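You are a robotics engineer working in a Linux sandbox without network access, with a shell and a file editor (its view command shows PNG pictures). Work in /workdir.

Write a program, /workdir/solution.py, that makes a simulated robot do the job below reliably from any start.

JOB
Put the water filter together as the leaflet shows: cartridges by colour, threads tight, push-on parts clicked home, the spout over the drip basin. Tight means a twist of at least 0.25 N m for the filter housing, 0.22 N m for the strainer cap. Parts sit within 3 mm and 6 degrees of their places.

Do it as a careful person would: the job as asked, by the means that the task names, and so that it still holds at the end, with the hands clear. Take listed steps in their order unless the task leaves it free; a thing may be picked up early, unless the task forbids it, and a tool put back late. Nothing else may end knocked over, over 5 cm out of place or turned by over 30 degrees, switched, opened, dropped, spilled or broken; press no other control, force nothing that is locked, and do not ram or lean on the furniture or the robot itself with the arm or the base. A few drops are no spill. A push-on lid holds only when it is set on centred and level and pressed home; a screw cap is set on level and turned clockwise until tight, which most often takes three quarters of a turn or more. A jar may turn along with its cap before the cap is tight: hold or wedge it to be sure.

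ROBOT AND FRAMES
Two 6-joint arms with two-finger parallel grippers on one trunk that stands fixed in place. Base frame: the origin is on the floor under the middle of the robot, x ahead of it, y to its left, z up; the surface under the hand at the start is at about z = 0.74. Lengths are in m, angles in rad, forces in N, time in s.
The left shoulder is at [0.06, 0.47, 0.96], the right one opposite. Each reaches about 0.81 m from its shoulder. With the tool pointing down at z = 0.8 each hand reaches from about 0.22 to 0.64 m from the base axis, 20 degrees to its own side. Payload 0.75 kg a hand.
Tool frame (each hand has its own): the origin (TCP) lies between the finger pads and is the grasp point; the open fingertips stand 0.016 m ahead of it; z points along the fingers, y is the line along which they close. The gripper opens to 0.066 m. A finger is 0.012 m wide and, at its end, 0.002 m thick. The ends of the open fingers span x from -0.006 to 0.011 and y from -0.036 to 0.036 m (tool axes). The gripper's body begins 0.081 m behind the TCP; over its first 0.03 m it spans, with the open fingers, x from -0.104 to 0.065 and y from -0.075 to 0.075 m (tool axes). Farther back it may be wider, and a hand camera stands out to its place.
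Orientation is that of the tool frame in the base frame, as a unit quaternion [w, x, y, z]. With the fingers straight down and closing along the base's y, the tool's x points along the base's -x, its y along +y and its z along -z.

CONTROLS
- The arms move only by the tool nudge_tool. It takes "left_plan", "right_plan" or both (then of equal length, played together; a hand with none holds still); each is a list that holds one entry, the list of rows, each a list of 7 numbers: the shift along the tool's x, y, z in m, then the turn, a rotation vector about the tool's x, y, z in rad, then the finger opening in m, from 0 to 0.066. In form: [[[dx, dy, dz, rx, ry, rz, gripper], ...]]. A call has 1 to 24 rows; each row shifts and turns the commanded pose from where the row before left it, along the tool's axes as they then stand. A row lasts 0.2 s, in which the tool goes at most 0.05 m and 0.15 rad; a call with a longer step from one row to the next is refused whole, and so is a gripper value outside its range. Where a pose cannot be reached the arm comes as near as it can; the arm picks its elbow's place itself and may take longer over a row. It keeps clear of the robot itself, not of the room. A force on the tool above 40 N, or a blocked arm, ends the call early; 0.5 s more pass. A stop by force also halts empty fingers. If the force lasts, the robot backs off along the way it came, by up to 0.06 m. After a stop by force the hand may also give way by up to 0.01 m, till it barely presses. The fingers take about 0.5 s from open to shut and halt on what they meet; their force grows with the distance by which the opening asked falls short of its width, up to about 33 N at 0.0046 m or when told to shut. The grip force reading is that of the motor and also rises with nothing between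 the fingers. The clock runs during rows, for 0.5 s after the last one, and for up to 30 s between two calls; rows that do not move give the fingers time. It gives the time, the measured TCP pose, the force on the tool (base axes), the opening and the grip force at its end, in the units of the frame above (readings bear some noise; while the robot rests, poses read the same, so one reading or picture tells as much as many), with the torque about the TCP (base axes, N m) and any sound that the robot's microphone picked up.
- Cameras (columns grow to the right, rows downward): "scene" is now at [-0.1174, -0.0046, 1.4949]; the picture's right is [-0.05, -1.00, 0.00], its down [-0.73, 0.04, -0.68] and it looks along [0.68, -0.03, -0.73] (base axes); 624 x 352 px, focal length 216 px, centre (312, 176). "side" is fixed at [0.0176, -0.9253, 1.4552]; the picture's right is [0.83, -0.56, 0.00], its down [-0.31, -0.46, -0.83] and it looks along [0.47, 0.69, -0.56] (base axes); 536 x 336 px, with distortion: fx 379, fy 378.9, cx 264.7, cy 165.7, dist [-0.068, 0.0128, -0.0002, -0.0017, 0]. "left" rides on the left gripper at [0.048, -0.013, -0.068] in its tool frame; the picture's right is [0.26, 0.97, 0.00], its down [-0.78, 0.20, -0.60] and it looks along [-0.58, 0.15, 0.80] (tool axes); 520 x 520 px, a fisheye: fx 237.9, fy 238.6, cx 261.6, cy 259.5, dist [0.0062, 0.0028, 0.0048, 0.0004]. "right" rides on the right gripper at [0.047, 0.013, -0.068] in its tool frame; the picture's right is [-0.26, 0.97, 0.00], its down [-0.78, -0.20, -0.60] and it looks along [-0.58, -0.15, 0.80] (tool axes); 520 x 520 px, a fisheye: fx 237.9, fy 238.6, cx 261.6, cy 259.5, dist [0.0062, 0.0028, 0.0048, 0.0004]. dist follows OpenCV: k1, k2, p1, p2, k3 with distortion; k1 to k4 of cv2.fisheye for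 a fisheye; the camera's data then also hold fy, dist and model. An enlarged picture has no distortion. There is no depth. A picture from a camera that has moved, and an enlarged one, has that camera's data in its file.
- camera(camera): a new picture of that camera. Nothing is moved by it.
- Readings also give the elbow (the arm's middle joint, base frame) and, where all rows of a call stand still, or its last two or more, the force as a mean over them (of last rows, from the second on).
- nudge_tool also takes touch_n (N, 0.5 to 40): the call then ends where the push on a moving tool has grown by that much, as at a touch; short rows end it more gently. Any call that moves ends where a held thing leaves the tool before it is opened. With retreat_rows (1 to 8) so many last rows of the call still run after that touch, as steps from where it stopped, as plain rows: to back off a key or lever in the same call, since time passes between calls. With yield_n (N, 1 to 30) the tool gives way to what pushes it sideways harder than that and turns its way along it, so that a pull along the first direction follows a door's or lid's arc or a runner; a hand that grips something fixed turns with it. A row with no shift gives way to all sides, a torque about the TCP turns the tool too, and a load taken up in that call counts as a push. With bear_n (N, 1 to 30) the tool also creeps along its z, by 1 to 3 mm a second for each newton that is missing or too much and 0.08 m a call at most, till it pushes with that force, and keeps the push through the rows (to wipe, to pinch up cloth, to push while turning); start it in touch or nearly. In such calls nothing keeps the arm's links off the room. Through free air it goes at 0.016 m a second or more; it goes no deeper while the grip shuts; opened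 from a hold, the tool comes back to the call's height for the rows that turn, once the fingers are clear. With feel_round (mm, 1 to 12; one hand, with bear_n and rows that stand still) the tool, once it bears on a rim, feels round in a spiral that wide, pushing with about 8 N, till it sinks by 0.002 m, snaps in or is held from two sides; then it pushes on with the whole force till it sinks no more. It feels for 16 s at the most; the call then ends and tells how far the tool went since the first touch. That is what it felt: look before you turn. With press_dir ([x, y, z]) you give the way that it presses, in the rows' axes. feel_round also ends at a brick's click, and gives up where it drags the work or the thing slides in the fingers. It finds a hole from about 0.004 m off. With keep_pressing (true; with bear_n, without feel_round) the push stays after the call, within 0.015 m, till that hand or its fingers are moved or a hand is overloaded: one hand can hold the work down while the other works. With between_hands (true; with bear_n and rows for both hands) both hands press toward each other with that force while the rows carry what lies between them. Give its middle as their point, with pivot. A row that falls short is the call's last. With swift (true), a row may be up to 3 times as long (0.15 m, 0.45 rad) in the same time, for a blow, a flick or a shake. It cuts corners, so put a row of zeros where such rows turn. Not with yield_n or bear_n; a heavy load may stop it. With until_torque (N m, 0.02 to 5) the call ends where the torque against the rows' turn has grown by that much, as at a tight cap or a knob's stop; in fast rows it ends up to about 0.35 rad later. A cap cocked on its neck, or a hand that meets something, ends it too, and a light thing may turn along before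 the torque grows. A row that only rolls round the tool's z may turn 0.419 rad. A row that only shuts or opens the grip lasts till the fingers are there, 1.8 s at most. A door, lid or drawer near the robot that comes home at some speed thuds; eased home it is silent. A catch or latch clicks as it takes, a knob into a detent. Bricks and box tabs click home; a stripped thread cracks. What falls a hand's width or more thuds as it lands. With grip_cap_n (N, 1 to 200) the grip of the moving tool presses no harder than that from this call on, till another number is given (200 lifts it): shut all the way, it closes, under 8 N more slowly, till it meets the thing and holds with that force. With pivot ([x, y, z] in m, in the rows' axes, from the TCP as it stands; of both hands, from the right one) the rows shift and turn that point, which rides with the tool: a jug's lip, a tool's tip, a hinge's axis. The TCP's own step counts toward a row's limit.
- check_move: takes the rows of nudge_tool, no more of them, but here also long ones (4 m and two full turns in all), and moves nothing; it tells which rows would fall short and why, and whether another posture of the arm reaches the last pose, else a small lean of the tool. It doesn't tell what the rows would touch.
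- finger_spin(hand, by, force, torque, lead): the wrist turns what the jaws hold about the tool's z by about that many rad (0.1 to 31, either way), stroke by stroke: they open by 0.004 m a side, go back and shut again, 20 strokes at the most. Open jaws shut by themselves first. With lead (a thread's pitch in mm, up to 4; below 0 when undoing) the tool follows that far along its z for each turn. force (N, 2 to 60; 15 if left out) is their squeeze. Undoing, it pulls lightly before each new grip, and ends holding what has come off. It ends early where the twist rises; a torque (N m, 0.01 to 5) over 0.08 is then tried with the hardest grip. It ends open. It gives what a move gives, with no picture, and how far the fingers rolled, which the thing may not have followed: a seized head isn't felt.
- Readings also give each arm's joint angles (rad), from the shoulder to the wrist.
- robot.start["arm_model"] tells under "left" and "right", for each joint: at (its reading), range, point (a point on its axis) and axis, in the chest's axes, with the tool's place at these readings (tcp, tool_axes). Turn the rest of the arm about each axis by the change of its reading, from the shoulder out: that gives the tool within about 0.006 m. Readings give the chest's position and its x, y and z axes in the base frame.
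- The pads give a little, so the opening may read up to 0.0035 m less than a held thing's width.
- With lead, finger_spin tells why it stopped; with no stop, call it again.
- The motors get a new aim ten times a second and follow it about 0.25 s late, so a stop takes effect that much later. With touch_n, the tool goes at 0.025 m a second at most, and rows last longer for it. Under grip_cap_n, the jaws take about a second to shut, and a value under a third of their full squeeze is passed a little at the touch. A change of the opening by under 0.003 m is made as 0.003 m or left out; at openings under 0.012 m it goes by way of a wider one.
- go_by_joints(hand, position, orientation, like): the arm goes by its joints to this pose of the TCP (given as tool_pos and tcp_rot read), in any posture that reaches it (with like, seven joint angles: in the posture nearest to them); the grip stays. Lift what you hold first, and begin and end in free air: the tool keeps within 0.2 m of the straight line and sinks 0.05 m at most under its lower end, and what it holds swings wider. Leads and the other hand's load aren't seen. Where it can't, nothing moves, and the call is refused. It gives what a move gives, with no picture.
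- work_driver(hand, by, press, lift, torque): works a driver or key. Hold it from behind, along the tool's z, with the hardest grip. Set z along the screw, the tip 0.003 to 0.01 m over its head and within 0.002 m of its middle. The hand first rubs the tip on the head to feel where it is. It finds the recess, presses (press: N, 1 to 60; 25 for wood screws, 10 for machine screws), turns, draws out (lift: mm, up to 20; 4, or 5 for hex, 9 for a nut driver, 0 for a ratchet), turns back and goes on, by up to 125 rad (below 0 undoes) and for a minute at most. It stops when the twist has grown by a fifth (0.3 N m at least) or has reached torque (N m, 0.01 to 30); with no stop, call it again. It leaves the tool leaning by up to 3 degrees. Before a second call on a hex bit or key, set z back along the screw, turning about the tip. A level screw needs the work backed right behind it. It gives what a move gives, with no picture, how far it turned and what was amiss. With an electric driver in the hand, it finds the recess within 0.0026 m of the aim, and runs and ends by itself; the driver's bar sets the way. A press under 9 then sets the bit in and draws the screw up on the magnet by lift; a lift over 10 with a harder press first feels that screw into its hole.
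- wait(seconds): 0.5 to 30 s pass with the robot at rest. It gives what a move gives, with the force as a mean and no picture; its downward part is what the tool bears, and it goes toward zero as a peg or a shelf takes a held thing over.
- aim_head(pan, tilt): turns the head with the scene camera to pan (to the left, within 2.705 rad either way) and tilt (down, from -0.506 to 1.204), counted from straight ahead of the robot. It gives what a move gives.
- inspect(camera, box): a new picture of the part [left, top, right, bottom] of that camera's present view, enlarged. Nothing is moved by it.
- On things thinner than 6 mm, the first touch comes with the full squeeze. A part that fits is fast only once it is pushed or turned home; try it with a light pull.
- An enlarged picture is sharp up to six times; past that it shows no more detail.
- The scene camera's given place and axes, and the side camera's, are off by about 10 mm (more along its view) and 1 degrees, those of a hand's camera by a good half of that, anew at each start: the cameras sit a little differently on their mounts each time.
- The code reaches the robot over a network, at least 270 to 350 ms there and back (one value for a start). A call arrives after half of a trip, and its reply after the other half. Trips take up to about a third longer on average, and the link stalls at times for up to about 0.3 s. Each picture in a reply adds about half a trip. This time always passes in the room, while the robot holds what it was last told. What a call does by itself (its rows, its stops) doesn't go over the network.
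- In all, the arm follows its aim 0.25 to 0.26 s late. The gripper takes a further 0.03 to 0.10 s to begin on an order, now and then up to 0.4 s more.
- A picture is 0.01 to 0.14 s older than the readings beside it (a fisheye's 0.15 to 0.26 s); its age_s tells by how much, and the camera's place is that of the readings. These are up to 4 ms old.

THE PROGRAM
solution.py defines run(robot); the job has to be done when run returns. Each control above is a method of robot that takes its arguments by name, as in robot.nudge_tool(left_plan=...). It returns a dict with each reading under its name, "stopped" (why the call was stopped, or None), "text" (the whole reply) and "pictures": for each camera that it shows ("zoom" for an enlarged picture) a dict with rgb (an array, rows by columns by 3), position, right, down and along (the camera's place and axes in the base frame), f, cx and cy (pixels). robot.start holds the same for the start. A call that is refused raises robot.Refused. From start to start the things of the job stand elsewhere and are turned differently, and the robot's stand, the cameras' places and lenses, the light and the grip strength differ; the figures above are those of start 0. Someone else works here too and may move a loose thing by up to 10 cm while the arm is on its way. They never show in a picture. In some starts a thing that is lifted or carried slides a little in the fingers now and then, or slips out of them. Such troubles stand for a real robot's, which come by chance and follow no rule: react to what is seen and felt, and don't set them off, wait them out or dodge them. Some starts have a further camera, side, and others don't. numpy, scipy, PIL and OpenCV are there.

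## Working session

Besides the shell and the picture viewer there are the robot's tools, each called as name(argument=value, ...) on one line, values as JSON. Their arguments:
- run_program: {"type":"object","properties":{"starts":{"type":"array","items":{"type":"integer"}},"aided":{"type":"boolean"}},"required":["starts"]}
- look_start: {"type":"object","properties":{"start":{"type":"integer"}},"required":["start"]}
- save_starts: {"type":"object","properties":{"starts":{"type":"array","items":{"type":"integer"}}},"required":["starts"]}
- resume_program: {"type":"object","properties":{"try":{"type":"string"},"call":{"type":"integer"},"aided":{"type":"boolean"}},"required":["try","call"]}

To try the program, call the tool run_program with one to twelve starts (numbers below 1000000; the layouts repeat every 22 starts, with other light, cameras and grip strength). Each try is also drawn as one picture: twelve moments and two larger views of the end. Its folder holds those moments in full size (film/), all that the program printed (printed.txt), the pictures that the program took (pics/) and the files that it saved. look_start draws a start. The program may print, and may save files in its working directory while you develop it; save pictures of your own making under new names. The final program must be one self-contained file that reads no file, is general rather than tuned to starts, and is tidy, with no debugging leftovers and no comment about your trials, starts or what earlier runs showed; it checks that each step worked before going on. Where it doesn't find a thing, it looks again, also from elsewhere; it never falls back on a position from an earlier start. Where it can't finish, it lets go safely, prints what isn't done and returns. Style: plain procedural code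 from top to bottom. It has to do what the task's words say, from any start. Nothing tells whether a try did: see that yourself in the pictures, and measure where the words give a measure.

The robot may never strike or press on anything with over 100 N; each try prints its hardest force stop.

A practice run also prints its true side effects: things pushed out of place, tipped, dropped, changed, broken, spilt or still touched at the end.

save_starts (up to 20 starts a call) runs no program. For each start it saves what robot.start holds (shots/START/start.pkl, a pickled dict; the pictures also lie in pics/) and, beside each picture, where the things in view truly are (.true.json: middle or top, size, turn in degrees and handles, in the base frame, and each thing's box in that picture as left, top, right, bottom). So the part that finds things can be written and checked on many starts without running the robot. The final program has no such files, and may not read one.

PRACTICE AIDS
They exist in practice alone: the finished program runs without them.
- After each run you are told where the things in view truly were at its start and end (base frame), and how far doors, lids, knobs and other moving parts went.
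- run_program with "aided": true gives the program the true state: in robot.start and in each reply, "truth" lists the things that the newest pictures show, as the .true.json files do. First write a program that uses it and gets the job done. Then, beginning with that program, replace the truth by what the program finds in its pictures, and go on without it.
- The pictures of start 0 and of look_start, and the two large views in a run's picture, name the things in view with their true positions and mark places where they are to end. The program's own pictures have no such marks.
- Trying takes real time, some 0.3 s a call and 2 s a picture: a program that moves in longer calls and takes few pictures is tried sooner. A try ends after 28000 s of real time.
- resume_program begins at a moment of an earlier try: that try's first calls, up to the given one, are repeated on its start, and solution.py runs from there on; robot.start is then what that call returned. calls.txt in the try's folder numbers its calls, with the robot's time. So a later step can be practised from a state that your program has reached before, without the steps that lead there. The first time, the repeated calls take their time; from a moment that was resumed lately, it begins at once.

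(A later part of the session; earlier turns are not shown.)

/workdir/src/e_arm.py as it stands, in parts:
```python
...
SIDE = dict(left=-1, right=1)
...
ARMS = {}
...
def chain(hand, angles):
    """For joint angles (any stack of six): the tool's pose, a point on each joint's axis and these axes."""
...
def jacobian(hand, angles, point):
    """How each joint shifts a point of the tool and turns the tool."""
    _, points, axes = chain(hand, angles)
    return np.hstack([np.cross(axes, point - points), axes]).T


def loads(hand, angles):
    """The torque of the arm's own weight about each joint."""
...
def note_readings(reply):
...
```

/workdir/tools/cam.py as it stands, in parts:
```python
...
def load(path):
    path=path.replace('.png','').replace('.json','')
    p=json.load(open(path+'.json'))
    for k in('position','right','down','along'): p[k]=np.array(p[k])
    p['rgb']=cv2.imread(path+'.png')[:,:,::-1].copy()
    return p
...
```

run_program(starts=[44,45,46,47,48,49,50,51,52,53,54])

```text
start 44: the program ran to its end; ended at 102 s after 46 calls; force stops 0; side effects: none; picture: runs/010_start44/film.png
truly, at the start (base frame, m): seal ring middle [0.36, -0.266, 0.759], turned -89.0 degrees; sediment cartridge middle [0.466, 0.286, 0.784], turned -164.0 degrees; seal ring middle [0.362, -0.344, 0.759], turned -89.0 degrees; carbon cartridge middle [0.547, 0.435, 0.784], turned -25.0 degrees; seal ring middle [0.363, -0.422, 0.759], turned -89.0 degrees; membrane cartridge middle [0.427, 0.216, 0.784], turned 93.0 degrees; gauze strainer middle [0.359, -0.028, 0.756], turned 110.0 degrees; drip basin middle [0.522, -0.328, 0.75], turned 51.0 degrees; drip grid middle [0.55, -0.577, 0.75], turned -49.0 degrees; filter housing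 middle [0.668, 0.228, 0.769], turned 2.0 degrees; filter housing middle [0.801, 0.436, 0.769], turned 69.0 degrees; filter housing middle [0.375, 0.097, 0.769], turned -141.0 degrees; strainer cap middle [0.384, 0.298, 0.754], turned 160.0 degrees; inlet elbow middle [0.557, 0.224, 0.75], turned -24.0 degrees; tap knob middle [0.69, -0.135, 0.751], turned 136.0 degrees; swan-neck spout middle [0.672, -0.402, 0.835], turned -2.0 degrees
truly, at the end (base frame, m): seal ring middle [0.36, -0.266, 0.759], turned -89.0 degrees; sediment cartridge middle [0.466, 0.286, 0.784], turned -164.0 degrees; seal ring middle [0.362, -0.344, 0.759], turned -89.0 degrees; carbon cartridge middle [0.547, 0.435, 0.784], turned -25.0 degrees; seal ring middle [0.363, -0.422, 0.759], turned -89.0 degrees; membrane cartridge middle [0.427, 0.216, 0.784], turned 93.0 degrees; gauze strainer middle [0.359, -0.028, 0.756], turned 110.0 degrees; drip basin middle [0.522, -0.328, 0.75], turned 51.0 degrees; drip grid middle [0.55, -0.577, 0.75], turned -49.0 degrees; filter housing middle [0.668, 0.228, 0.769], turned 2.0 degrees; filter housing middle [0.801, 0.436, 0.769], turned 69.0 degrees; filter housing middle [0.375, 0.097, 0.769], turned -141.0 degrees; strainer cap middle [0.384, 0.298, 0.754], turned 160.0 degrees; inlet elbow middle [0.557, 0.224, 0.75], turned -24.0 degrees; tap knob middle [0.69, -0.135, 0.751], turned 136.0 degrees; swan-neck spout middle [0.672, -0.402, 0.835], turned -2.0 degrees
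base True [ 0.534  -0.0213  0.768 ] -0.816606006626715 [-0.1153 -0.742  -0.    ]
left True 7 rms [0.1 0.2 0.2 0.2 0.3 0.2] off [-0.8 -0.2  0.5 -0.5 -0.2  0.3] stand [-17.9   7.4  -4.9]
right True 8 rms [0.2 0.6 0.3 0.2 0.3 0.2] off [-0.   0.1  0.   0.2  0.7 -3.1] stand [-24.2  -2.3  -4.8]
cpu 8.632477278000001 clock 102.3

start 45: the program ran to its end; ended at 88 s after 38 calls; force stops 0; side effects: none; picture: runs/010_start45/film.png
truly, at the start (base frame, m): seal ring middle [0.459, -0.308, 0.759], turned -89.0 degrees; sediment cartridge middle [0.624, 0.27, 0.784], turned 176.0 degrees; seal ring middle [0.46, -0.386, 0.759], turned -89.0 degrees; carbon cartridge middle [0.519, 0.363, 0.784], turned 113.0 degrees; seal ring middle [0.461, -0.464, 0.759], turned -89.0 degrees; membrane cartridge middle [0.549, 0.167, 0.784], turned -169.0 degrees; gauze strainer middle [0.558, 0.26, 0.756], turned 71.0 degrees; drip basin middle [0.588, -0.352, 0.75], turned -87.0 degrees; drip grid middle [0.267, -0.248, 0.75], turned 167.0 degrees; filter housing middle [0.282, 0.119, 0.769], turned 99.0 degrees; filter housing middle [0.714, 0.446, 0.769], turned -141.0 degrees; filter housing middle [0.271, 0.303, 0.769], turned -76.0 degrees; strainer cap middle [0.309, -0.012, 0.754], turned -65.0 degrees; inlet elbow middle [0.677, 0.178, 0.75], turned 99.0 degrees; tap knob middle [0.57, -0.464, 0.751], turned 28.0 degrees; swan-neck spout middle [0.705, -0.397, 0.835], turned -15.0 degrees
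truly, at the end (base frame, m): seal ring middle [0.459, -0.308, 0.759], turned -89.0 degrees; sediment cartridge middle [0.624, 0.27, 0.784], turned 176.0 degrees; seal ring middle [0.46, -0.386, 0.759], turned -89.0 degrees; carbon cartridge middle [0.519, 0.363, 0.784], turned 113.0 degrees; seal ring middle [0.461, -0.464, 0.759], turned -89.0 degrees; membrane cartridge middle [0.549, 0.167, 0.784], turned -169.0 degrees; gauze strainer middle [0.558, 0.26, 0.756], turned 71.0 degrees; drip basin middle [0.588, -0.352, 0.75], turned -87.0 degrees; drip grid middle [0.267, -0.248, 0.75], turned 167.0 degrees; filter housing middle [0.282, 0.119, 0.769], turned 99.0 degrees; filter housing middle [0.714, 0.446, 0.769], turned -141.0 degrees; filter housing middle [0.271, 0.303, 0.769], turned -76.0 degrees; strainer cap middle [0.309, -0.012, 0.754], turned -65.0 degrees; inlet elbow middle [0.677, 0.178, 0.75], turned 99.0 degrees; tap knob middle [0.57, -0.464, 0.751], turned 28.0 degrees; swan-neck spout middle [0.705, -0.397, 0.835], turned -15.0 degrees
base True [ 0.5975 -0.0095  0.768 ] 0.6771970384583854 [0.3506 0.908  0.    ]
left False 3 rms [0.3 0.3 0.2 0.1 0.2 0.1] off [ 0.9  0.  -0.5 -1.7  1.8  0.9] stand [36.3 10.5 -5.6]
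right True 8 rms [0.2 1.  0.2 0.3 0.4 0.2] off [ 0.1  0.4 -0.5  0.8 -1.  -1.4] stand [34.   3.3 -6.1]
cpu 7.667819575999999 clock 87.8

start 46: the program ran to its end; ended at 85 s after 38 calls; force stops 0; side effects: none; picture: runs/010_start46/film.png
truly, at the start (base frame, m): seal ring middle [0.466, -0.36, 0.759], turned -83.0 degrees; sediment cartridge middle [0.461, 0.169, 0.784], turned -165.0 degrees; seal ring middle [0.475, -0.438, 0.759], turned -83.0 degrees; carbon cartridge middle [0.615, 0.352, 0.784], turned -97.0 degrees; seal ring middle [0.484, -0.515, 0.759], turned -83.0 degrees; membrane cartridge middle [0.625, 0.15, 0.784], turned -110.0 degrees; gauze strainer middle [0.471, 0.23, 0.756], turned -125.0 degrees; drip basin middle [0.601, -0.4, 0.75], turned -106.0 degrees; drip grid middle [0.48, -0.678, 0.75], turned 153.0 degrees; filter housing middle [0.751, 0.396, 0.769], turned 178.0 degrees; filter housing middle [0.299, 0.174, 0.769], turned -35.0 degrees; filter housing middle [0.727, 0.275, 0.769], turned -53.0 degrees; strainer cap middle [0.39, 0.044, 0.754], turned 128.0 degrees; inlet elbow middle [0.719, 0.178, 0.75], turned 98.0 degrees; tap knob middle [0.32, -0.372, 0.751], turned 108.0 degrees; swan-neck spout middle [0.698, -0.408, 0.835], turned -2.0 degrees
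truly, at the end (base frame, m): seal ring middle [0.466, -0.36, 0.759], turned -83.0 degrees; sediment cartridge middle [0.461, 0.169, 0.784], turned -165.0 degrees; seal ring middle [0.475, -0.438, 0.759], turned -83.0 degrees; carbon cartridge middle [0.615, 0.352, 0.784], turned -97.0 degrees; seal ring middle [0.484, -0.515, 0.759], turned -83.0 degrees; membrane cartridge middle [0.625, 0.15, 0.784], turned -110.0 degrees; gauze strainer middle [0.471, 0.23, 0.756], turned -125.0 degrees; drip basin middle [0.601, -0.4, 0.75], turned -106.0 degrees; drip grid middle [0.48, -0.678, 0.75], turned 153.0 degrees; filter housing middle [0.751, 0.396, 0.769], turned 178.0 degrees; filter housing middle [0.299, 0.174, 0.769], turned -35.0 degrees; filter housing middle [0.727, 0.275, 0.769], turned -53.0 degrees; strainer cap middle [0.39, 0.044, 0.754], turned 128.0 degrees; inlet elbow middle [0.719, 0.178, 0.75], turned 98.0 degrees; tap knob middle [0.32, -0.372, 0.751], turned 108.0 degrees; swan-neck spout middle [0.698, -0.408, 0.835], turned -2.0 degrees
base True [ 0.6006 -0.0557  0.768 ] 1.045150599219222 [-0.2043  1.2161 -0.    ]
left False 3 rms [0.2 0.2 0.3 0.2 0.2 0.1] off [ 1.6  0.2 -0.2  0.2  2.1  0.7] stand [30.5  1.7 -5. ]
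right True 8 rms [0.3 0.7 0.3 0.3 0.5 0.2] off [ 0.4  0.6 -0.3  1.1  1.3 -1.3] stand [49.7  3.7 -4. ]
cpu 7.372024087 clock 85.3

start 47: the program ran to its end; ended at 109 s after 49 calls; force stops 0; side effects: none; picture: runs/010_start47/film.png
truly, at the start (base frame, m): seal ring middle [0.411, -0.27, 0.759], turned -76.0 degrees; sediment cartridge middle [0.55, 0.274, 0.784], turned 157.0 degrees; seal ring middle [0.43, -0.346, 0.759], turned -76.0 degrees; carbon cartridge middle [0.625, 0.35, 0.784], turned -113.0 degrees; seal ring middle [0.448, -0.422, 0.759], turned -76.0 degrees; membrane cartridge middle [0.439, 0.263, 0.784], turned -28.0 degrees; gauze strainer middle [0.516, 0.335, 0.756], turned -102.0 degrees; drip basin middle [0.593, -0.346, 0.75], turned -97.0 degrees; drip grid middle [0.592, -0.249, 0.75], turned -71.0 degrees; filter housing middle [0.334, 0.231, 0.769], turned -104.0 degrees; filter housing middle [0.489, 0.454, 0.769], turned -82.0 degrees; filter housing middle [0.396, 0.402, 0.769], turned -107.0 degrees; strainer cap middle [0.389, -0.059, 0.754], turned 96.0 degrees; inlet elbow middle [0.685, 0.413, 0.75], turned -56.0 degrees; tap knob middle [0.734, -0.447, 0.751], turned 155.0 degrees; swan-neck spout middle [0.689, -0.336, 0.835], turned 9.0 degrees
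truly, at the end (base frame, m): seal ring middle [0.411, -0.27, 0.759], turned -76.0 degrees; sediment cartridge middle [0.55, 0.274, 0.784], turned 157.0 degrees; seal ring middle [0.43, -0.346, 0.759], turned -76.0 degrees; carbon cartridge middle [0.625, 0.35, 0.784], turned -113.0 degrees; seal ring middle [0.448, -0.422, 0.759], turned -76.0 degrees; membrane cartridge middle [0.439, 0.263, 0.784], turned -28.0 degrees; gauze strainer middle [0.516, 0.335, 0.756], turned -102.0 degrees; drip basin middle [0.593, -0.346, 0.75], turned -97.0 degrees; drip grid middle [0.592, -0.249, 0.75], turned -71.0 degrees; filter housing middle [0.334, 0.231, 0.769], turned -104.0 degrees; filter housing middle [0.489, 0.454, 0.769], turned -82.0 degrees; filter housing middle [0.396, 0.402, 0.769], turned -107.0 degrees; strainer cap middle [0.389, -0.059, 0.754], turned 96.0 degrees; inlet elbow middle [0.685, 0.413, 0.75], turned -56.0 degrees; tap knob middle [0.734, -0.447, 0.751], turned 155.0 degrees; swan-neck spout middle [0.689, -0.336, 0.835], turned 9.0 degrees
base True [0.5722 0.0437 0.768 ] 0.7309003553449835 [-0.7164  0.0266  0.    ]
left True 8 rms [0.3 0.3 0.3 0.2 0.3 0.2] off [ 1.4  0.1  0.3 -1.8  0.7  0.1] stand [ 9.3  9.6 -5.4]
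right True 8 rms [0.2 0.3 0.4 0.3 0.3 0.3] off [1.  0.1 0.  0.5 0.3 0.7] stand [22.5  3.  -3.9]
cpu 8.925599158 clock 109.2

start 48: the program ran to its end; ended at 100 s after 47 calls; force stops 0; side effects: none; picture: runs/010_start48/film.png
truly, at the start (base frame, m): seal ring middle [0.439, -0.321, 0.759], turned -82.0 degrees; sediment cartridge middle [0.57, 0.278, 0.784], turned -72.0 degrees; seal ring middle [0.45, -0.398, 0.759], turned -82.0 degrees; carbon cartridge middle [0.52, 0.416, 0.784], turned -36.0 degrees; seal ring middle [0.46, -0.475, 0.759], turned -82.0 degrees; membrane cartridge middle [0.505, 0.322, 0.784], turned 68.0 degrees; gauze strainer middle [0.476, 0.48, 0.756], turned 62.0 degrees; drip basin middle [0.56, -0.3, 0.75], turned -73.0 degrees; drip grid middle [0.621, -0.47, 0.75], turned 43.0 degrees; filter housing middle [0.366, 0.008, 0.769], turned 18.0 degrees; filter housing middle [0.723, 0.356, 0.769], turned -72.0 degrees; filter housing middle [0.293, 0.096, 0.769], turned 157.0 degrees; strainer cap middle [0.323, 0.301, 0.754], turned 135.0 degrees; inlet elbow middle [0.583, 0.212, 0.75], turned 50.0 degrees; tap knob middle [0.308, -0.177, 0.751], turned -136.0 degrees; swan-neck spout middle [0.759, -0.325, 0.835], turned -24.0 degrees
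truly, at the end (base frame, m): seal ring middle [0.439, -0.321, 0.759], turned -82.0 degrees; sediment cartridge middle [0.57, 0.278, 0.784], turned -72.0 degrees; seal ring middle [0.45, -0.398, 0.759], turned -82.0 degrees; carbon cartridge middle [0.52, 0.416, 0.784], turned -36.0 degrees; seal ring middle [0.46, -0.475, 0.759], turned -82.0 degrees; membrane cartridge middle [0.505, 0.322, 0.784], turned 68.0 degrees; gauze strainer middle [0.476, 0.48, 0.756], turned 62.0 degrees; drip basin middle [0.56, -0.3, 0.75], turned -73.0 degrees; drip grid middle [0.621, -0.47, 0.75], turned 43.0 degrees; filter housing middle [0.366, 0.008, 0.769], turned 18.0 degrees; filter housing middle [0.723, 0.356, 0.769], turned -72.0 degrees; filter housing middle [0.293, 0.096, 0.769], turned 157.0 degrees; strainer cap middle [0.323, 0.301, 0.754], turned 135.0 degrees; inlet elbow middle [0.583, 0.212, 0.75], turned 50.0 degrees; tap knob middle [0.308, -0.177, 0.751], turned -136.0 degrees; swan-neck spout middle [0.759, -0.325, 0.835], turned -24.0 degrees
base True [0.5627 0.0172 0.768 ] -0.3180553258255183 [ 0.441   0.0473 -0.    ]
left True 7 rms [0.5 1.4 0.4 0.5 0.6 0.5] off [-1.   0.3  0.3  3.7 -0.5 -2.2] stand [ -4.7 -13.5  -1.5]
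right True 8 rms [0.2 0.5 0.3 0.1 0.4 0.2] off [-0.2  0.2 -0.   0.3  1.7  2.4] stand [  6.3 -13.5  -5.6]
cpu 8.001903508 clock 100.3

start 49: the program crashed; ended at 156 s after 88 calls; force stops 0; side effects: none; picture: runs/010_start49/film.png
truly, at the start (base frame, m): seal ring middle [0.484, -0.216, 0.759], turned -91.0 degrees; sediment cartridge middle [0.527, 0.419, 0.784], turned -171.0 degrees; seal ring middle [0.483, -0.294, 0.759], turned -91.0 degrees; carbon cartridge middle [0.443, 0.507, 0.784], turned -8.0 degrees; seal ring middle [0.482, -0.372, 0.759], turned -91.0 degrees; membrane cartridge middle [0.448, 0.289, 0.784], turned 113.0 degrees; gauze strainer middle [0.304, 0.447, 0.756], turned 135.0 degrees; drip basin middle [0.582, -0.228, 0.75], turned -68.0 degrees; drip grid middle [0.711, -0.419, 0.75], turned 13.0 degrees; filter housing middle [0.762, 0.335, 0.769], turned -169.0 degrees; filter housing middle [0.34, 0.313, 0.769], turned -85.0 degrees; filter housing middle [0.628, 0.387, 0.769], turned -117.0 degrees; strainer cap middle [0.353, 0.105, 0.754], turned 105.0 degrees; inlet elbow middle [0.75, 0.524, 0.75], turned 130.0 degrees; tap knob middle [0.372, -0.177, 0.751], turned -134.0 degrees; swan-neck spout middle [0.676, -0.296, 0.835], turned 0.0 degrees
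truly, at the end (base frame, m): seal ring middle [0.484, -0.216, 0.759], turned -91.0 degrees; sediment cartridge middle [0.527, 0.419, 0.784], turned -171.0 degrees; seal ring middle [0.483, -0.294, 0.759], turned -91.0 degrees; carbon cartridge middle [0.443, 0.507, 0.784], turned -8.0 degrees; seal ring middle [0.482, -0.372, 0.759], turned -91.0 degrees; membrane cartridge middle [0.448, 0.289, 0.784], turned 113.0 degrees; gauze strainer middle [0.304, 0.447, 0.756], turned 135.0 degrees; drip basin middle [0.582, -0.228, 0.75], turned -68.0 degrees; drip grid middle [0.711, -0.419, 0.75], turned 13.0 degrees; filter housing middle [0.762, 0.335, 0.769], turned -169.0 degrees; filter housing middle [0.34, 0.313, 0.769], turned -85.0 degrees; filter housing middle [0.628, 0.387, 0.769], turned -117.0 degrees; strainer cap middle [0.353, 0.105, 0.754], turned 105.0 degrees; inlet elbow middle [0.75, 0.524, 0.75], turned 130.0 degrees; tap knob middle [0.372, -0.177, 0.751], turned -134.0 degrees; swan-neck spout middle [0.676, -0.296, 0.835], turned 0.0 degrees
base True [0.5472 0.0875 0.768 ] -0.07025500149885176 [-0.2257 -0.0779 -0.    ]
left True 8 rms [0.5 2.8 1.2 0.8 1.  1.1] off [ 0.  -0.2 -0.6 -1.3  3.2 -3.4] stand [  7.1  10.  -15.9]
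  trim [ -4.    2.5 -14.1] -> [ 0.3 -1.5  0.3] [-0.2 -0.2  0.2] 5
  trim [1.  0.1 1. ] -> [ 0.2  0.3 -0.7] [0.  0.4 0.1] 5
  trim [-2.4  2.1  0.2] -> [-0.3  1.  -2. ] [ 0.8  0.5 -0.1] 5
  down [ -3.3   2.1 -14.5]
  trim [ -2.6   1.8 -11.7] -> [0.1 0.2 0.4] [ 0.3 -0.2 -0.4] 1
  trim [ 0.4 -0.   1.7] -> [ 0.7 -0.5  0.9] [ 0.1 -0.1 -0.4] 5
  trim [ 0.9 -1.6  1.6] -> [-0.4  0.4 -1.6] [0.1 0.6 0.6] 5
  down [ -4.2   2.5 -12.9]
right True 7 rms [0.1 0.5 0.2 0.2 0.3 0.2] off [-0.2 -0.1  0.3 -0.1 -0.2  4.6] stand [-16.1   7.9  -5.6]
  r = _umath_linalg.det(a, signature=signature)
Traceback (most recent call last):
  File "solution.py", line 898, in run
    follow(robot, h, joint_line(h, arm['angles'], angles_for(h, shifted(T, 0.04 * UP))))
                     ~~~~~~~~~~^^^^^^^^^^^^^^^^^^^^^^^^^^^^^^^^^^^^^^^^^^^^^^^^^^^^^^^^
  File "solution.py", line 626, in joint_line
    rows = 8 * max(np.linalg.norm(steps[:, :3, 3], axis=1).max() / 0.042, np.linalg.norm(turn_vector(steps[:, :3, :3]), axis=1).max() / 0.12,
                                                                                         ~~~~~~~~~~~^^^^^^^^^^^^^^^^^^
  File "solution.py", line 20, in turn_vector
    return Rotation.from_matrix(R).as_rotvec()
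           ~~~~~~~~~~~~~~~~~~~~^^^
  File "scipy/spatial/transform/_rotation.pyx", line 1159, in scipy.spatial.transform._rotation.Rotation.from_matrix
numpy.linalg.LinAlgError: SVD did not converge

start 50: the program ran to its end; ended at 241 s after 142 calls; force stops 0; side effects: none; picture: runs/010_start50/film.png
truly, at the start (base frame, m): seal ring middle [0.473, -0.275, 0.759], turned -91.0 degrees; sediment cartridge middle [0.549, 0.289, 0.784], turned 108.0 degrees; seal ring middle [0.471, -0.353, 0.759], turned -91.0 degrees; carbon cartridge middle [0.532, 0.364, 0.784], turned -103.0 degrees; seal ring middle [0.47, -0.431, 0.759], turned -91.0 degrees; membrane cartridge middle [0.629, 0.214, 0.784], turned 50.0 degrees; gauze strainer middle [0.606, 0.365, 0.756], turned 164.0 degrees; drip basin middle [0.57, -0.332, 0.75], turned 144.0 degrees; drip grid middle [0.294, -0.163, 0.75], turned -165.0 degrees; filter housing middle [0.42, 0.311, 0.769], turned -92.0 degrees; filter housing middle [0.785, 0.453, 0.769], turned 114.0 degrees; filter housing middle [0.528, 0.509, 0.769], turned -114.0 degrees; strainer cap middle [0.39, 0.05, 0.754], turned 36.0 degrees; inlet elbow middle [0.646, 0.308, 0.75], turned -107.0 degrees; tap knob middle [0.305, -0.301, 0.751], turned 117.0 degrees; swan-neck spout middle [0.677, -0.288, 0.835], turned -2.0 degrees
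truly, at the end (base frame, m): seal ring middle [0.473, -0.275, 0.759], turned -91.0 degrees; sediment cartridge middle [0.549, 0.289, 0.784], turned 108.0 degrees; seal ring middle [0.471, -0.353, 0.759], turned -91.0 degrees; carbon cartridge middle [0.532, 0.364, 0.784], turned -103.0 degrees; seal ring middle [0.47, -0.431, 0.759], turned -91.0 degrees; membrane cartridge middle [0.629, 0.214, 0.784], turned 50.0 degrees; gauze strainer middle [0.606, 0.365, 0.756], turned 164.0 degrees; drip basin middle [0.57, -0.332, 0.75], turned 144.0 degrees; drip grid middle [0.294, -0.163, 0.75], turned -165.0 degrees; filter housing middle [0.42, 0.311, 0.769], turned -92.0 degrees; filter housing middle [0.785, 0.453, 0.769], turned 114.0 degrees; filter housing middle [0.528, 0.509, 0.769], turned -114.0 degrees; strainer cap middle [0.39, 0.05, 0.754], turned 36.0 degrees; inlet elbow middle [0.646, 0.308, 0.75], turned -107.0 degrees; tap knob middle [0.305, -0.301, 0.751], turned 117.0 degrees; swan-neck spout middle [0.677, -0.288, 0.835], turned -2.0 degrees
base True [0.5331 0.0473 0.768 ] 0.51538534641693 [-0.0971 -0.8914 -0.    ]
left True 8 rms [0.1 0.3 0.4 0.3 0.3 0.3] off [ 1.2 -0.1  0.  -3.4 -2.3 -1.8] stand [-37.3  20.4  -5.3]
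  trim [ -2.7   3.9 -14. ] -> [-0.1 -0.   0.5] [ 0.2  0.4 -0. ] 5
  trim [0.6 1.6 1.2] -> [-0.7  0.5 -1.6] [ 0.2  0.1 -0.2] 5
  trim [-3.3  2.3 -0.7] -> [-1.4  1.  -2.7] [0.9 0.6 0.1] 5
  down [ -0.8   3.2 -10.8]
  trim [ -1.6   4.9 -13.9] -> [-0.2  1.2 -1. ] [0.1 0.1 0.3] 5
  trim [0.1 0.9 0.3] -> [ 0.4 -0.6  0.1] [ 0.  -0.   0.1] 5
  trim [ 0.6 -1.7  0.8] -> [ 0.6 -0.2  2.6] [ 0.4 -0.2  0.5] 5
  down [ -4.1   4.4 -12.4]
right True 8 rms [0.2 0.3 0.2 0.2 0.2 0.3] off [ 0.4 -0.1  0.2  1.1 -0.1  1.2] stand [-20.3   8.8  -5.1]
  trim [ -4.6  -3.3 -17.6] -> [-0.5 -0.2 -1.4] [-0.7 -0.1 -0.3] 5
  trim [ 0.2  1.5 -0.7] -> [ 0.1 -0.4 -0.3] [-1.2 -0.  -0.6] 5
  trim [-2.5  1.4  0.6] -> [-1.2 -1.4 -5.1] [-0.5  0.3 -0.1] 5
  down [ -3.   -6.3 -16.6]
  trim [ -1.9  -4.5 -15.6] -> [-1.3 -0.3 -2.2] [-0.4  0.2  0.3] 5
  trim [-0.9 -1.3 -3. ] -> [-0.1  0.1  0.9] [0.  0.1 0.2] 4
  trim [-5.   3.7  3.2] -> [-0.7  1.  -0.4] [-0.2  0.5  0.3] 5
  down [ -4.6  -5.7 -14.8]
cpu 8.861388568 clock 241.0

start 51: the program ran to its end; ended at 107 s after 47 calls; force stops 0; side effects: none; picture: runs/010_start51/film.png
truly, at the start (base frame, m): seal ring middle [0.386, -0.294, 0.759], turned -89.0 degrees; sediment cartridge middle [0.469, 0.223, 0.784], turned -74.0 degrees; seal ring middle [0.387, -0.372, 0.759], turned -89.0 degrees; carbon cartridge middle [0.699, 0.254, 0.784], turned -79.0 degrees; seal ring middle [0.388, -0.45, 0.759], turned -89.0 degrees; membrane cartridge middle [0.546, 0.261, 0.784], turned 44.0 degrees; gauze strainer middle [0.328, -0.025, 0.756], turned 50.0 degrees; drip basin middle [0.576, -0.295, 0.75], turned -107.0 degrees; drip grid middle [0.662, -0.544, 0.75], turned 174.0 degrees; filter housing middle [0.389, 0.465, 0.769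], turned -169.0 degrees; filter housing middle [0.772, 0.29, 0.769], turned 95.0 degrees; filter housing middle [0.362, 0.27, 0.769], turned 90.0 degrees; strainer cap middle [0.445, 0.373, 0.754], turned -103.0 degrees; inlet elbow middle [0.663, 0.379, 0.75], turned 157.0 degrees; tap knob middle [0.519, -0.386, 0.751], turned 87.0 degrees; swan-neck spout middle [0.68, -0.324, 0.835], turned -12.0 degrees
truly, at the end (base frame, m): seal ring middle [0.386, -0.294, 0.759], turned -89.0 degrees; sediment cartridge middle [0.469, 0.223, 0.784], turned -74.0 degrees; seal ring middle [0.387, -0.372, 0.759], turned -89.0 degrees; carbon cartridge middle [0.699, 0.254, 0.784], turned -79.0 degrees; seal ring middle [0.388, -0.45, 0.759], turned -89.0 degrees; membrane cartridge middle [0.546, 0.261, 0.784], turned 44.0 degrees; gauze strainer middle [0.328, -0.025, 0.756], turned 50.0 degrees; drip basin middle [0.576, -0.295, 0.75], turned -107.0 degrees; drip grid middle [0.662, -0.544, 0.75], turned 174.0 degrees; filter housing middle [0.389, 0.465, 0.769], turned -169.0 degrees; filter housing middle [0.772, 0.29, 0.769], turned 95.0 degrees; filter housing middle [0.362, 0.27, 0.769], turned 90.0 degrees; strainer cap middle [0.445, 0.373, 0.754], turned -103.0 degrees; inlet elbow middle [0.663, 0.379, 0.75], turned 157.0 degrees; tap knob middle [0.519, -0.386, 0.751], turned 87.0 degrees; swan-neck spout middle [0.68, -0.324, 0.835], turned -12.0 degrees
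base True [0.5817 0.0037 0.768 ] -0.21292950998821472 [1.1465 0.1743 0.    ]
left True 7 rms [0.3 0.4 0.4 0.3 0.6 0.3] off [-0.6  0.7 -0.1  3.7 -0.4 -0.2] stand [ 15.6 -30.8  -4.7]
right True 8 rms [0.2 0.7 0.1 0.2 0.4 0.2] off [-0.7  0.   0.3 -0.7 -1.3  1.5] stand [ 10.3 -20.8  -4.8]
cpu 8.421995828 clock 106.7

start 52: the program ran to its end; ended at 105 s after 47 calls; force stops 0; side effects: none; picture: runs/010_start52/film.png
truly, at the start (base frame, m): seal ring middle [0.438, -0.31, 0.759], turned -114.0 degrees; sediment cartridge middle [0.574, 0.299, 0.784], turned -91.0 degrees; seal ring middle [0.406, -0.381, 0.759], turned -114.0 degrees; carbon cartridge middle [0.463, 0.459, 0.784], turned 112.0 degrees; seal ring middle [0.374, -0.452, 0.759], turned -114.0 degrees; membrane cartridge middle [0.575, 0.241, 0.784], turned 107.0 degrees; gauze strainer middle [0.336, 0.219, 0.756], turned -169.0 degrees; drip basin middle [0.556, -0.279, 0.75], turned -82.0 degrees; drip grid middle [0.755, -0.499, 0.75], turned 84.0 degrees; filter housing middle [0.667, 0.164, 0.769], turned 89.0 degrees; filter housing middle [0.653, 0.478, 0.769], turned 127.0 degrees; filter housing middle [0.557, 0.404, 0.769], turned -61.0 degrees; strainer cap middle [0.505, 0.235, 0.754], turned 78.0 degrees; inlet elbow middle [0.394, 0.331, 0.75], turned -79.0 degrees; tap knob middle [0.292, -0.059, 0.751], turned -2.0 degrees; swan-neck spout middle [0.67, -0.359, 0.835], turned 4.0 degrees
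truly, at the end (base frame, m): seal ring middle [0.438, -0.31, 0.759], turned -114.0 degrees; sediment cartridge middle [0.574, 0.299, 0.784], turned -91.0 degrees; seal ring middle [0.406, -0.381, 0.759], turned -114.0 degrees; carbon cartridge middle [0.463, 0.459, 0.784], turned 112.0 degrees; seal ring middle [0.374, -0.452, 0.759], turned -114.0 degrees; membrane cartridge middle [0.575, 0.241, 0.784], turned 107.0 degrees; gauze strainer middle [0.336, 0.219, 0.756], turned -169.0 degrees; drip basin middle [0.556, -0.279, 0.75], turned -82.0 degrees; drip grid middle [0.755, -0.499, 0.75], turned 84.0 degrees; filter housing middle [0.667, 0.164, 0.769], turned 89.0 degrees; filter housing middle [0.653, 0.478, 0.769], turned 127.0 degrees; filter housing middle [0.557, 0.404, 0.769], turned -61.0 degrees; strainer cap middle [0.505, 0.235, 0.754], turned 78.0 degrees; inlet elbow middle [0.394, 0.331, 0.75], turned -79.0 degrees; tap knob middle [0.292, -0.059, 0.751], turned -2.0 degrees; swan-neck spout middle [0.67, -0.359, 0.835], turned 4.0 degrees
base True [0.5691 0.0508 0.768 ] 1.2016171076823556 [-0.504  -0.2711  0.    ]
left True 8 rms [0.2 1.  0.4 0.2 0.3 0.3] off [ 0.7 -0.2  0.   1.4  0.4 -0.2] stand [ 5.   8.2 -8.1]
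right True 7 rms [0.2 0.5 0.2 0.3 0.3 0.2] off [ 0.5  0.2 -0.2  2.5 -2.9  1.1] stand [ 7.5  4.7 -2.6]
cpu 8.043327068 clock 105.0

start 53: the program ran to its end; ended at 107 s after 49 calls; force stops 0; side effects: none; picture: runs/010_start53/film.png
truly, at the start (base frame, m): seal ring middle [0.36, -0.286, 0.759], turned -76.0 degrees; sediment cartridge middle [0.546, 0.216, 0.784], turned 145.0 degrees; seal ring middle [0.379, -0.362, 0.759], turned -76.0 degrees; carbon cartridge middle [0.545, 0.31, 0.784], turned 92.0 degrees; seal ring middle [0.397, -0.437, 0.759], turned -76.0 degrees; membrane cartridge middle [0.662, 0.115, 0.784], turned 101.0 degrees; gauze strainer middle [0.397, 0.172, 0.756], turned -114.0 degrees; drip basin middle [0.549, -0.318, 0.75], turned -114.0 degrees; drip grid middle [0.565, -0.457, 0.75], turned 171.0 degrees; filter housing middle [0.71, 0.332, 0.769], turned 72.0 degrees; filter housing middle [0.579, 0.546, 0.769], turned 89.0 degrees; filter housing middle [0.475, 0.419, 0.769], turned -1.0 degrees; strainer cap middle [0.395, -0.024, 0.754], turned -168.0 degrees; inlet elbow middle [0.487, 0.309, 0.75], turned -143.0 degrees; tap knob middle [0.351, -0.092, 0.751], turned 21.0 degrees; swan-neck spout middle [0.679, -0.368, 0.835], turned -10.0 degrees
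truly, at the end (base frame, m): seal ring middle [0.36, -0.286, 0.759], turned -76.0 degrees; sediment cartridge middle [0.546, 0.216, 0.784], turned 145.0 degrees; seal ring middle [0.379, -0.362, 0.759], turned -76.0 degrees; carbon cartridge middle [0.545, 0.31, 0.784], turned 92.0 degrees; seal ring middle [0.397, -0.437, 0.759], turned -76.0 degrees; membrane cartridge middle [0.662, 0.115, 0.784], turned 101.0 degrees; gauze strainer middle [0.397, 0.172, 0.756], turned -114.0 degrees; drip basin middle [0.549, -0.318, 0.75], turned -114.0 degrees; drip grid middle [0.565, -0.457, 0.75], turned 171.0 degrees; filter housing middle [0.71, 0.332, 0.769], turned 72.0 degrees; filter housing middle [0.579, 0.546, 0.769], turned 89.0 degrees; filter housing middle [0.475, 0.419, 0.769], turned -1.0 degrees; strainer cap middle [0.395, -0.024, 0.754], turned -168.0 degrees; inlet elbow middle [0.487, 0.309, 0.75], turned -143.0 degrees; tap knob middle [0.351, -0.092, 0.751], turned 21.0 degrees; swan-neck spout middle [0.679, -0.368, 0.835], turned -10.0 degrees
base True [0.544  0.0221 0.768 ] 0.11537442489220842 [ 0.5124 -0.405   0.    ]
left True 8 rms [0.4 1.2 0.4 0.4 0.6 0.5] off [-0.4  0.1  0.6  2.5 -2.5 -1.2] stand [-30.8  -9.9  -2.9]
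right True 8 rms [0.2 0.7 0.4 0.2 0.3 0.2] off [ 0.3 -0.  -0.   0.5 -1.1  0.1] stand [-17.4 -14.8  -6. ]
cpu 8.784645068 clock 106.7

start 54: the program crashed; ended at 32 s after 18 calls; force stops 0; side effects: none; picture: runs/010_start54/film.png
truly, at the start (base frame, m): seal ring middle [0.386, -0.369, 0.759], turned -117.0 degrees; sediment cartridge middle [0.5, 0.208, 0.784], turned -52.0 degrees; seal ring middle [0.351, -0.438, 0.759], turned -117.0 degrees; carbon cartridge middle [0.373, 0.284, 0.784], turned -43.0 degrees; seal ring middle [0.316, -0.508, 0.759], turned -117.0 degrees; membrane cartridge middle [0.604, 0.13, 0.784], turned -4.0 degrees; gauze strainer middle [0.447, 0.123, 0.756], turned 38.0 degrees; drip basin middle [0.721, -0.565, 0.75], turned 147.0 degrees; drip grid middle [0.534, -0.395, 0.75], turned 26.0 degrees; filter housing middle [0.389, 0.396, 0.769], turned 110.0 degrees; filter housing middle [0.633, 0.243, 0.769], turned 13.0 degrees; filter housing middle [0.718, 0.383, 0.769], turned 13.0 degrees; strainer cap middle [0.541, 0.353, 0.754], turned -72.0 degrees; inlet elbow middle [0.376, 0.196, 0.75], turned 71.0 degrees; tap knob middle [0.571, -0.629, 0.751], turned 37.0 degrees; swan-neck spout middle [0.663, -0.44, 0.835], turned -13.0 degrees
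truly, at the end (base frame, m): seal ring middle [0.386, -0.369, 0.759], turned -117.0 degrees; sediment cartridge middle [0.5, 0.208, 0.784], turned -52.0 degrees; seal ring middle [0.351, -0.438, 0.759], turned -117.0 degrees; carbon cartridge middle [0.373, 0.284, 0.784], turned -43.0 degrees; seal ring middle [0.316, -0.508, 0.759], turned -117.0 degrees; membrane cartridge middle [0.604, 0.13, 0.784], turned -4.0 degrees; gauze strainer middle [0.447, 0.123, 0.756], turned 38.0 degrees; drip basin middle [0.721, -0.565, 0.75], turned 147.0 degrees; drip grid middle [0.534, -0.395, 0.75], turned 26.0 degrees; filter housing middle [0.389, 0.396, 0.769], turned 110.0 degrees; filter housing middle [0.633, 0.243, 0.769], turned 13.0 degrees; filter housing middle [0.718, 0.383, 0.769], turned 13.0 degrees; strainer cap middle [0.541, 0.353, 0.754], turned -72.0 degrees; inlet elbow middle [0.376, 0.196, 0.75], turned 71.0 degrees; tap knob middle [0.571, -0.629, 0.751], turned 37.0 degrees; swan-neck spout middle [0.663, -0.44, 0.835], turned -13.0 degrees
base True [ 0.5535 -0.0713  0.768 ] -0.06562733997153551 [ 0.2837 -0.0542  0.    ]
left False 3 rms [0.3 0.3 0.4 0.2 0.3 0.1] off [-0.3  0.3 -0.1  0.4 -0.7  1.3] stand [-7.6  3.2 -3.7]
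  r = _umath_linalg.det(a, signature=signature)
Traceback (most recent call last):
  File "solution.py", line 898, in run
    follow(robot, h, joint_line(h, arm['angles'], angles_for(h, shifted(T, 0.04 * UP))))
                     ~~~~~~~~~~^^^^^^^^^^^^^^^^^^^^^^^^^^^^^^^^^^^^^^^^^^^^^^^^^^^^^^^^
  File "solution.py", line 626, in joint_line
    rows = 8 * max(np.linalg.norm(steps[:, :3, 3], axis=1).max() / 0.042, np.linalg.norm(turn_vector(steps[:, :3, :3]), axis=1).max() / 0.12,
                                                                                         ~~~~~~~~~~~^^^^^^^^^^^^^^^^^^
  File "solution.py", line 20, in turn_vector
    return Rotation.from_matrix(R).as_rotvec()
           ~~~~~~~~~~~~~~~~~~~~^^^
  File "scipy/spatial/transform/_rotation.pyx", line 1159, in scipy.spatial.transform._rotation.Rotation.from_matrix
numpy.linalg.LinAlgError: SVD did not converge
```

```bash
cd /workdir; cat > tools/calls.py <<'E'
exec(open('/workdir/tools/dev.py').read())
def table(path):
    C=pickle.load(open(path+'/calls.pkl','rb')); out=[]
    for h in SIDE: ARMS[h]={}
    for i,c in enumerate(C):
        if c['name']!='nudge_tool': continue
        h='left' if 'left_plan' in c['kw'] else 'right'
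        if i+1>=len(C): break
        aim=C[i+1]['aim'][h]
        if (aim==c['aim'][h]).all() and len(c['kw'][h+'_plan'][0])==24: continue
        note_readings(c['reply']); a=ARMS[h]
        out.append(dict(n=c['n'],h=h,q=a['angles'].copy(),aim=aim,way=c['way'][h],w=a['wrench'].copy(),rows=len(c['kw'][h+'_plan'][0]),load=loads(h,a['angles']),clock=c['reply']['clock']))
    return out
E
cat > /tmp/a.py <<'E'
exec(open('/workdir/tools/calls.py').read())
T=table('runs/010_start50'); prev=None
for r in T[1:42]:
    tq=jacobian(r['h'],r['q'],chain(r['h'],r['q'])[0][:3,3]).T@r['w']
    if prev is not None: print(r['n'],r['h'][0],r['rows'],'dq',np.round((r['q']-prev['q'])*1e3).astype(int),'daim',np.round((r['aim']-prev['aim'])*1e3).astype(int),'lag',np.round((r['q']-r['aim'])*1e3).astype(int),'way',r['way'].astype(int),'tq',np.round(tq,1))
    prev=r
E
python3 /tmp/a.py
```

```text
13 l 1 dq [-171 1029 -935  -29 -207   30] daim [-192 1044 -928    0 -214    9] lag [ 2 -1  8 -3  0  4] way [-1  1 -1  1 -1 -1] tq [-0.   1.8  3.9 -0.1  3.1  0. ]
15 l 10 dq [ 181 -110  228 -261 -264  845] daim [ 186 -142  257 -265 -278  861] lag [ -3  31 -21   1  14 -12] way [ 1 -1  1 -1 -1  1] tq [ 0.4 -0.4 -3.3 -0.2 -2.7 -0.1]
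17 l 9 dq [  62 -254  563 -480 -544  666] daim [  62 -245  552 -478 -533  656] lag [ -3  23 -10  -1   3  -2] way [ 1 -1  1 -1 -1  1] tq [ 0.6  0.4 -2.4 -0.3 -1.5 -0. ]
19 l 15 dq [ -245   -77    79   750  -193 -1520] daim [ -248   -74    83   743  -198 -1517] lag [  1  20 -14   6   9  -5] way [-1 -1  1  1 -1 -1] tq [ 0.3  0.5 -2.2  0.  -1.3 -0. ]
21 l 15 dq [ -238    77   -82   728   197 -1497] daim [ -240    99   -97   739   201 -1511] lag [ 3 -2  1 -5  4  9] way [-1  1 -1  1  1 -1] tq [ 1.1  0.   2.2 -0.2  1.3  0. ]
23 l 9 dq [  66  250 -555 -480  536  661] daim [  70  247 -552 -482  533  662] lag [-1  1 -2 -3  7  8] way [ 1  1 -1 -1  1  1] tq [ 0.5  1.3  3.6 -0.2  2.6 -0.1]
25 l 16 dq [ 175  -68   96 -263  -52 1629] daim [ 178  -93  112 -261  -56 1640] lag [ -4  26 -18  -5  11  -3] way [ 1 -1  1 -1 -1  1] tq [-0.4 -0.5 -3.3 -0.1 -2.5 -0.1]
27 l 18 dq [    1     0     3     5    -4 -1566] daim [    0    26     0     3     0 -1577] lag [ -3   0 -14  -3   6   8] way [ 1  1  1  1 -1 -1] tq [-0.3 -1.6 -1.6 -0.  -0.6  0.1]
29 l 11 dq [  77  342 -296   45 -346  831] daim [  80  344 -311   45 -354  848] lag [-6 -2  1 -3 14 -9] way [ 1  1 -1  1 -1  1] tq [ 0.   0.6  2.5 -0.2  2.  -0.1]
30 l 6 dq [   1   51   48   -7 -103   15] daim [  0  49  58  -2 -92   2] lag [-5  1 -9 -8  4  4] way [ 1  1  1  1 -1  1] tq [-0.3 -1.4 -0.2 -0.   0.2 -0. ]
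31 l 2 dq [ 0 19  1 12  8 -7] daim [  0  15  12   9   0 -12] lag [ -5   4 -20  -6  11   9] way [ 1  1  1  1 -1 -1] tq [ 0.  -1.7 -1.   0.  -0.3  0. ]
32 l 2 dq [ 1  1  6 -2 11 -9] daim [ 0  0  0  0  8 -4] lag [ -4   6 -13  -8  14   5] way [ 1  1  1  1  1 -1] tq [-0.   0.3  1.5 -0.   1.2 -0. ]
33 l 2 dq [ -1  -7   2   3 -19  -3] daim [  0 -32   0  -6 -14  11] lag [ -5  30 -11   2   9  -9] way [ 1 -1  1 -1 -1  1] tq [ 0.2 -0.7 -3.6  0.  -2.6 -0. ]
34 l 2 dq [ 0 -1  1 -4 -1 12] daim [ 0  0  4 -2 -1  5] lag [ -5  30 -14   0   9  -3] way [ 1 -1  1 -1 -1  1] tq [-0.9  0.4 -2.8 -0.1 -2.3 -0. ]
35 l 2 dq [  0  -2  11  -1 -12  -1] daim [ 0  0  4  5 -2 -8] lag [-4 28 -7 -6 -1  4] way [ 1 -1  1  1 -1 -1] tq [-0.4  0.2 -2.4 -0.  -1.9  0.1]
36 l 2 dq [ 3  0 -2 -5 18  7] daim [ 2 -2  0  0  8  7] lag [ -4  31  -8 -11   9   4] way [ 1 -1  1  1  1  1] tq [-0.2  1.6  0.4 -0.1 -0.3 -0. ]
37 l 2 dq [ 0 -1 -1  7 -5 -6] daim [  0  -3   0   4 -12  -8] lag [-4 34 -9 -8 15  6] way [ 1 -1  1  1 -1 -1] tq [0.  2.3 1.4 0.1 0.4 0.1]
38 l 2 dq [ 0  1 -3 -2  1 -1] daim [ 0 -2  0 -9 -4  8] lag [ -4  36 -12  -1  20  -3] way [ 1 -1  1 -1 -1  1] tq [-0.5  2.   0.6 -0.1 -0.1  0. ]
39 l 2 dq [ 1 -1 -4 -5  1  2] daim [ 0 -1  0 -3 -2  3] lag [ -3  36 -16  -2  23  -4] way [ 1 -1  1 -1 -1  1] tq [-0.6  2.8  2.  -0.1  0.7 -0. ]
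40 l 2 dq [-1  0 -2  1  0 -1] daim [ 0  0  3 -3 -3  5] lag [ -3  37 -21   2  26 -11] way [ 1 -1  1 -1 -1  1] tq [-0.8  1.4  0.6 -0.1  0.1 -0. ]
41 l 2 dq [  1 -11  15 -13  -9  14] daim [  0 -11  21  -5   0   5] lag [ -2  36 -27  -6  17  -2] way [ 1 -1  1 -1 -1  1] tq [-0.4 -0.2 -3.  -0.1 -2.3 -0.1]
42 l 2 dq [ -1 -10  28   7 -14  -1] daim [ 0 -2 13  6  0 -6] lag [ -3  28 -11  -6   3   3] way [ 1 -1  1  1 -1 -1] tq [-0.3  0.5 -2.1 -0.1 -1.8 -0. ]
43 l 2 dq [ 0  0 -1 -1  3  1] daim [ 0  0  1  0 -5 -2] lag [ -3  28 -14  -7  11   6] way [ 1 -1  1  1 -1 -1] tq [-0.1  1.  -0.4 -0.1 -0.6 -0.1]
44 l 2 dq [ 0  0 -2  2  2 -6] daim [ 0  0  2  0 -8 -3] lag [ -3  29 -17  -5  21   4] way [ 1 -1  1  1 -1 -1] tq [0.3 1.7 1.3 0.  0.4 0. ]
45 l 2 dq [  1  -1   2  -5 -17   5] daim [ 0  0  3 -6 -9  7] lag [ -2  28 -18  -4  12   1] way [ 1 -1  1 -1 -1  1] tq [-0.3  0.1 -1.6 -0.1 -1.2 -0. ]
46 l 2 dq [ 0 -2  3  0 12 -1] daim [ 0  0  3 -1 19  1] lag [ -3  26 -18  -3   6  -1] way [ 1 -1  1 -1  1  1] tq [-0.1 -0.1 -2.  -0.  -1.6 -0. ]
47 l 2 dq [ 0  0  2  4  8 -1] daim [0 0 1 6 3 0] lag [ -3  26 -17  -4  10  -3] way [ 1 -1  1  1  1  1] tq [ 0.4  0.5 -0.8 -0.  -0.8 -0.1]
48 l 2 dq [ 0  1 -3 -2 -1  2] daim [ 0 -1  0  0 -8  0] lag [ -2  28 -20  -7  17  -1] way [ 1 -1  1  1 -1  1] tq [-0.4  0.4 -1.1 -0.1 -0.9 -0. ]
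49 l 5 dq [ -3  10   1   2 -26  -6] daim [ -8  36 -13   2 -21  -9] lag [ 2  2 -6 -6 12  3] way [-1  1  1  1 -1 -1] tq [ 0.2 -0.7  1.3  0.1  1.3  0.1]
50 l 6 dq [  1 -74 -70   7 138  -3] daim [   8 -105  -74    3  140   -4] lag [-5 33 -2 -2 10  3] way [ 1 -1 -1  1  1 -1] tq [ 0.4  3.3  2.2  0.   0.7 -0. ]
51 l 10 dq [  -8 -169  377  609 -142 -960] daim [ -16 -159  381  614 -136 -961] lag [ 3 23 -6 -7  4  4] way [-1 -1  1  1 -1 -1] tq [-0.5  0.8 -2.5  0.3 -1.8  0. ]
52 l 6 dq [ -2  62  27  83 -74 -99] daim [  8  91  28  83 -73 -99] lag [-7 -6 -6 -8  3  4] way [ 1  1  1  1 -1 -1] tq [ 0.3 -1.8 -1.5  0.3 -0.3  0. ]
53 l 2 dq [ 4 20  1 -5  3  3] daim [ 4 20  7  3  0  0] lag [ -8  -6 -12 -16   7   7] way [ 1  1  1  1 -1 -1] tq [-0.9 -2.1 -1.7  0.1 -0.6 -0. ]
54 l 2 dq [ 0  5  3  4  0 11] daim [0 0 3 4 0 8] lag [ -7  -1 -12 -16   7  10] way [ 1  1  1  1 -1  1] tq [ 0.2 -1.3 -0.3  0.   0.1 -0.1]
55 l 2 dq [ -1  -4   1   7   2 -17] daim [  0 -31   1   0   0 -11] lag [ -8  27 -12  -9   9   3] way [ 1 -1  1  1 -1 -1] tq [-0.5  1.5 -1.1  0.1 -1.2  0. ]
56 l 2 dq [ 0 -1  0 -4 -3  8] daim [ 0 -3  3  0 -6  7] lag [ -8  29 -15 -13  12   5] way [ 1 -1  1  1 -1  1] tq [-0.9  1.7 -0.9 -0.1 -1.1 -0.1]
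57 l 2 dq [ 0 -2  0 -1 -6  2] daim [ 0 -1  1  4  0 -9] lag [ -8  28 -15 -18   6  16] way [ 1 -1  1  1 -1 -1] tq [-0.6  1.6 -1.1  0.1 -1.1  0.1]
58 l 2 dq [  0  -1   2  12   0 -16] daim [ 0 -1  0  4  8 -4] lag [ -8  28 -12  -9  -2   4] way [ 1 -1  1  1  1 -1] tq [-1.   1.  -2.2  0.2 -1.7  0. ]
59 l 2 dq [ 1 -1  1 -4  0  6] daim [ 0 -1  0 -8  1 10] lag [ -7  27 -11  -5  -3   0] way [ 1 -1  1 -1  1  1] tq [-0.7  1.4 -1.9  0.2 -1.6  0. ]
60 l 2 dq [ 0  0  0 -8  1  5] daim [ 0  0  0 -3 -4  1] lag [ -7  26 -11 -11   2   3] way [ 1 -1  1 -1 -1  1] tq [-1.3  1.8 -0.7 -0.1 -1.1 -0. ]
```

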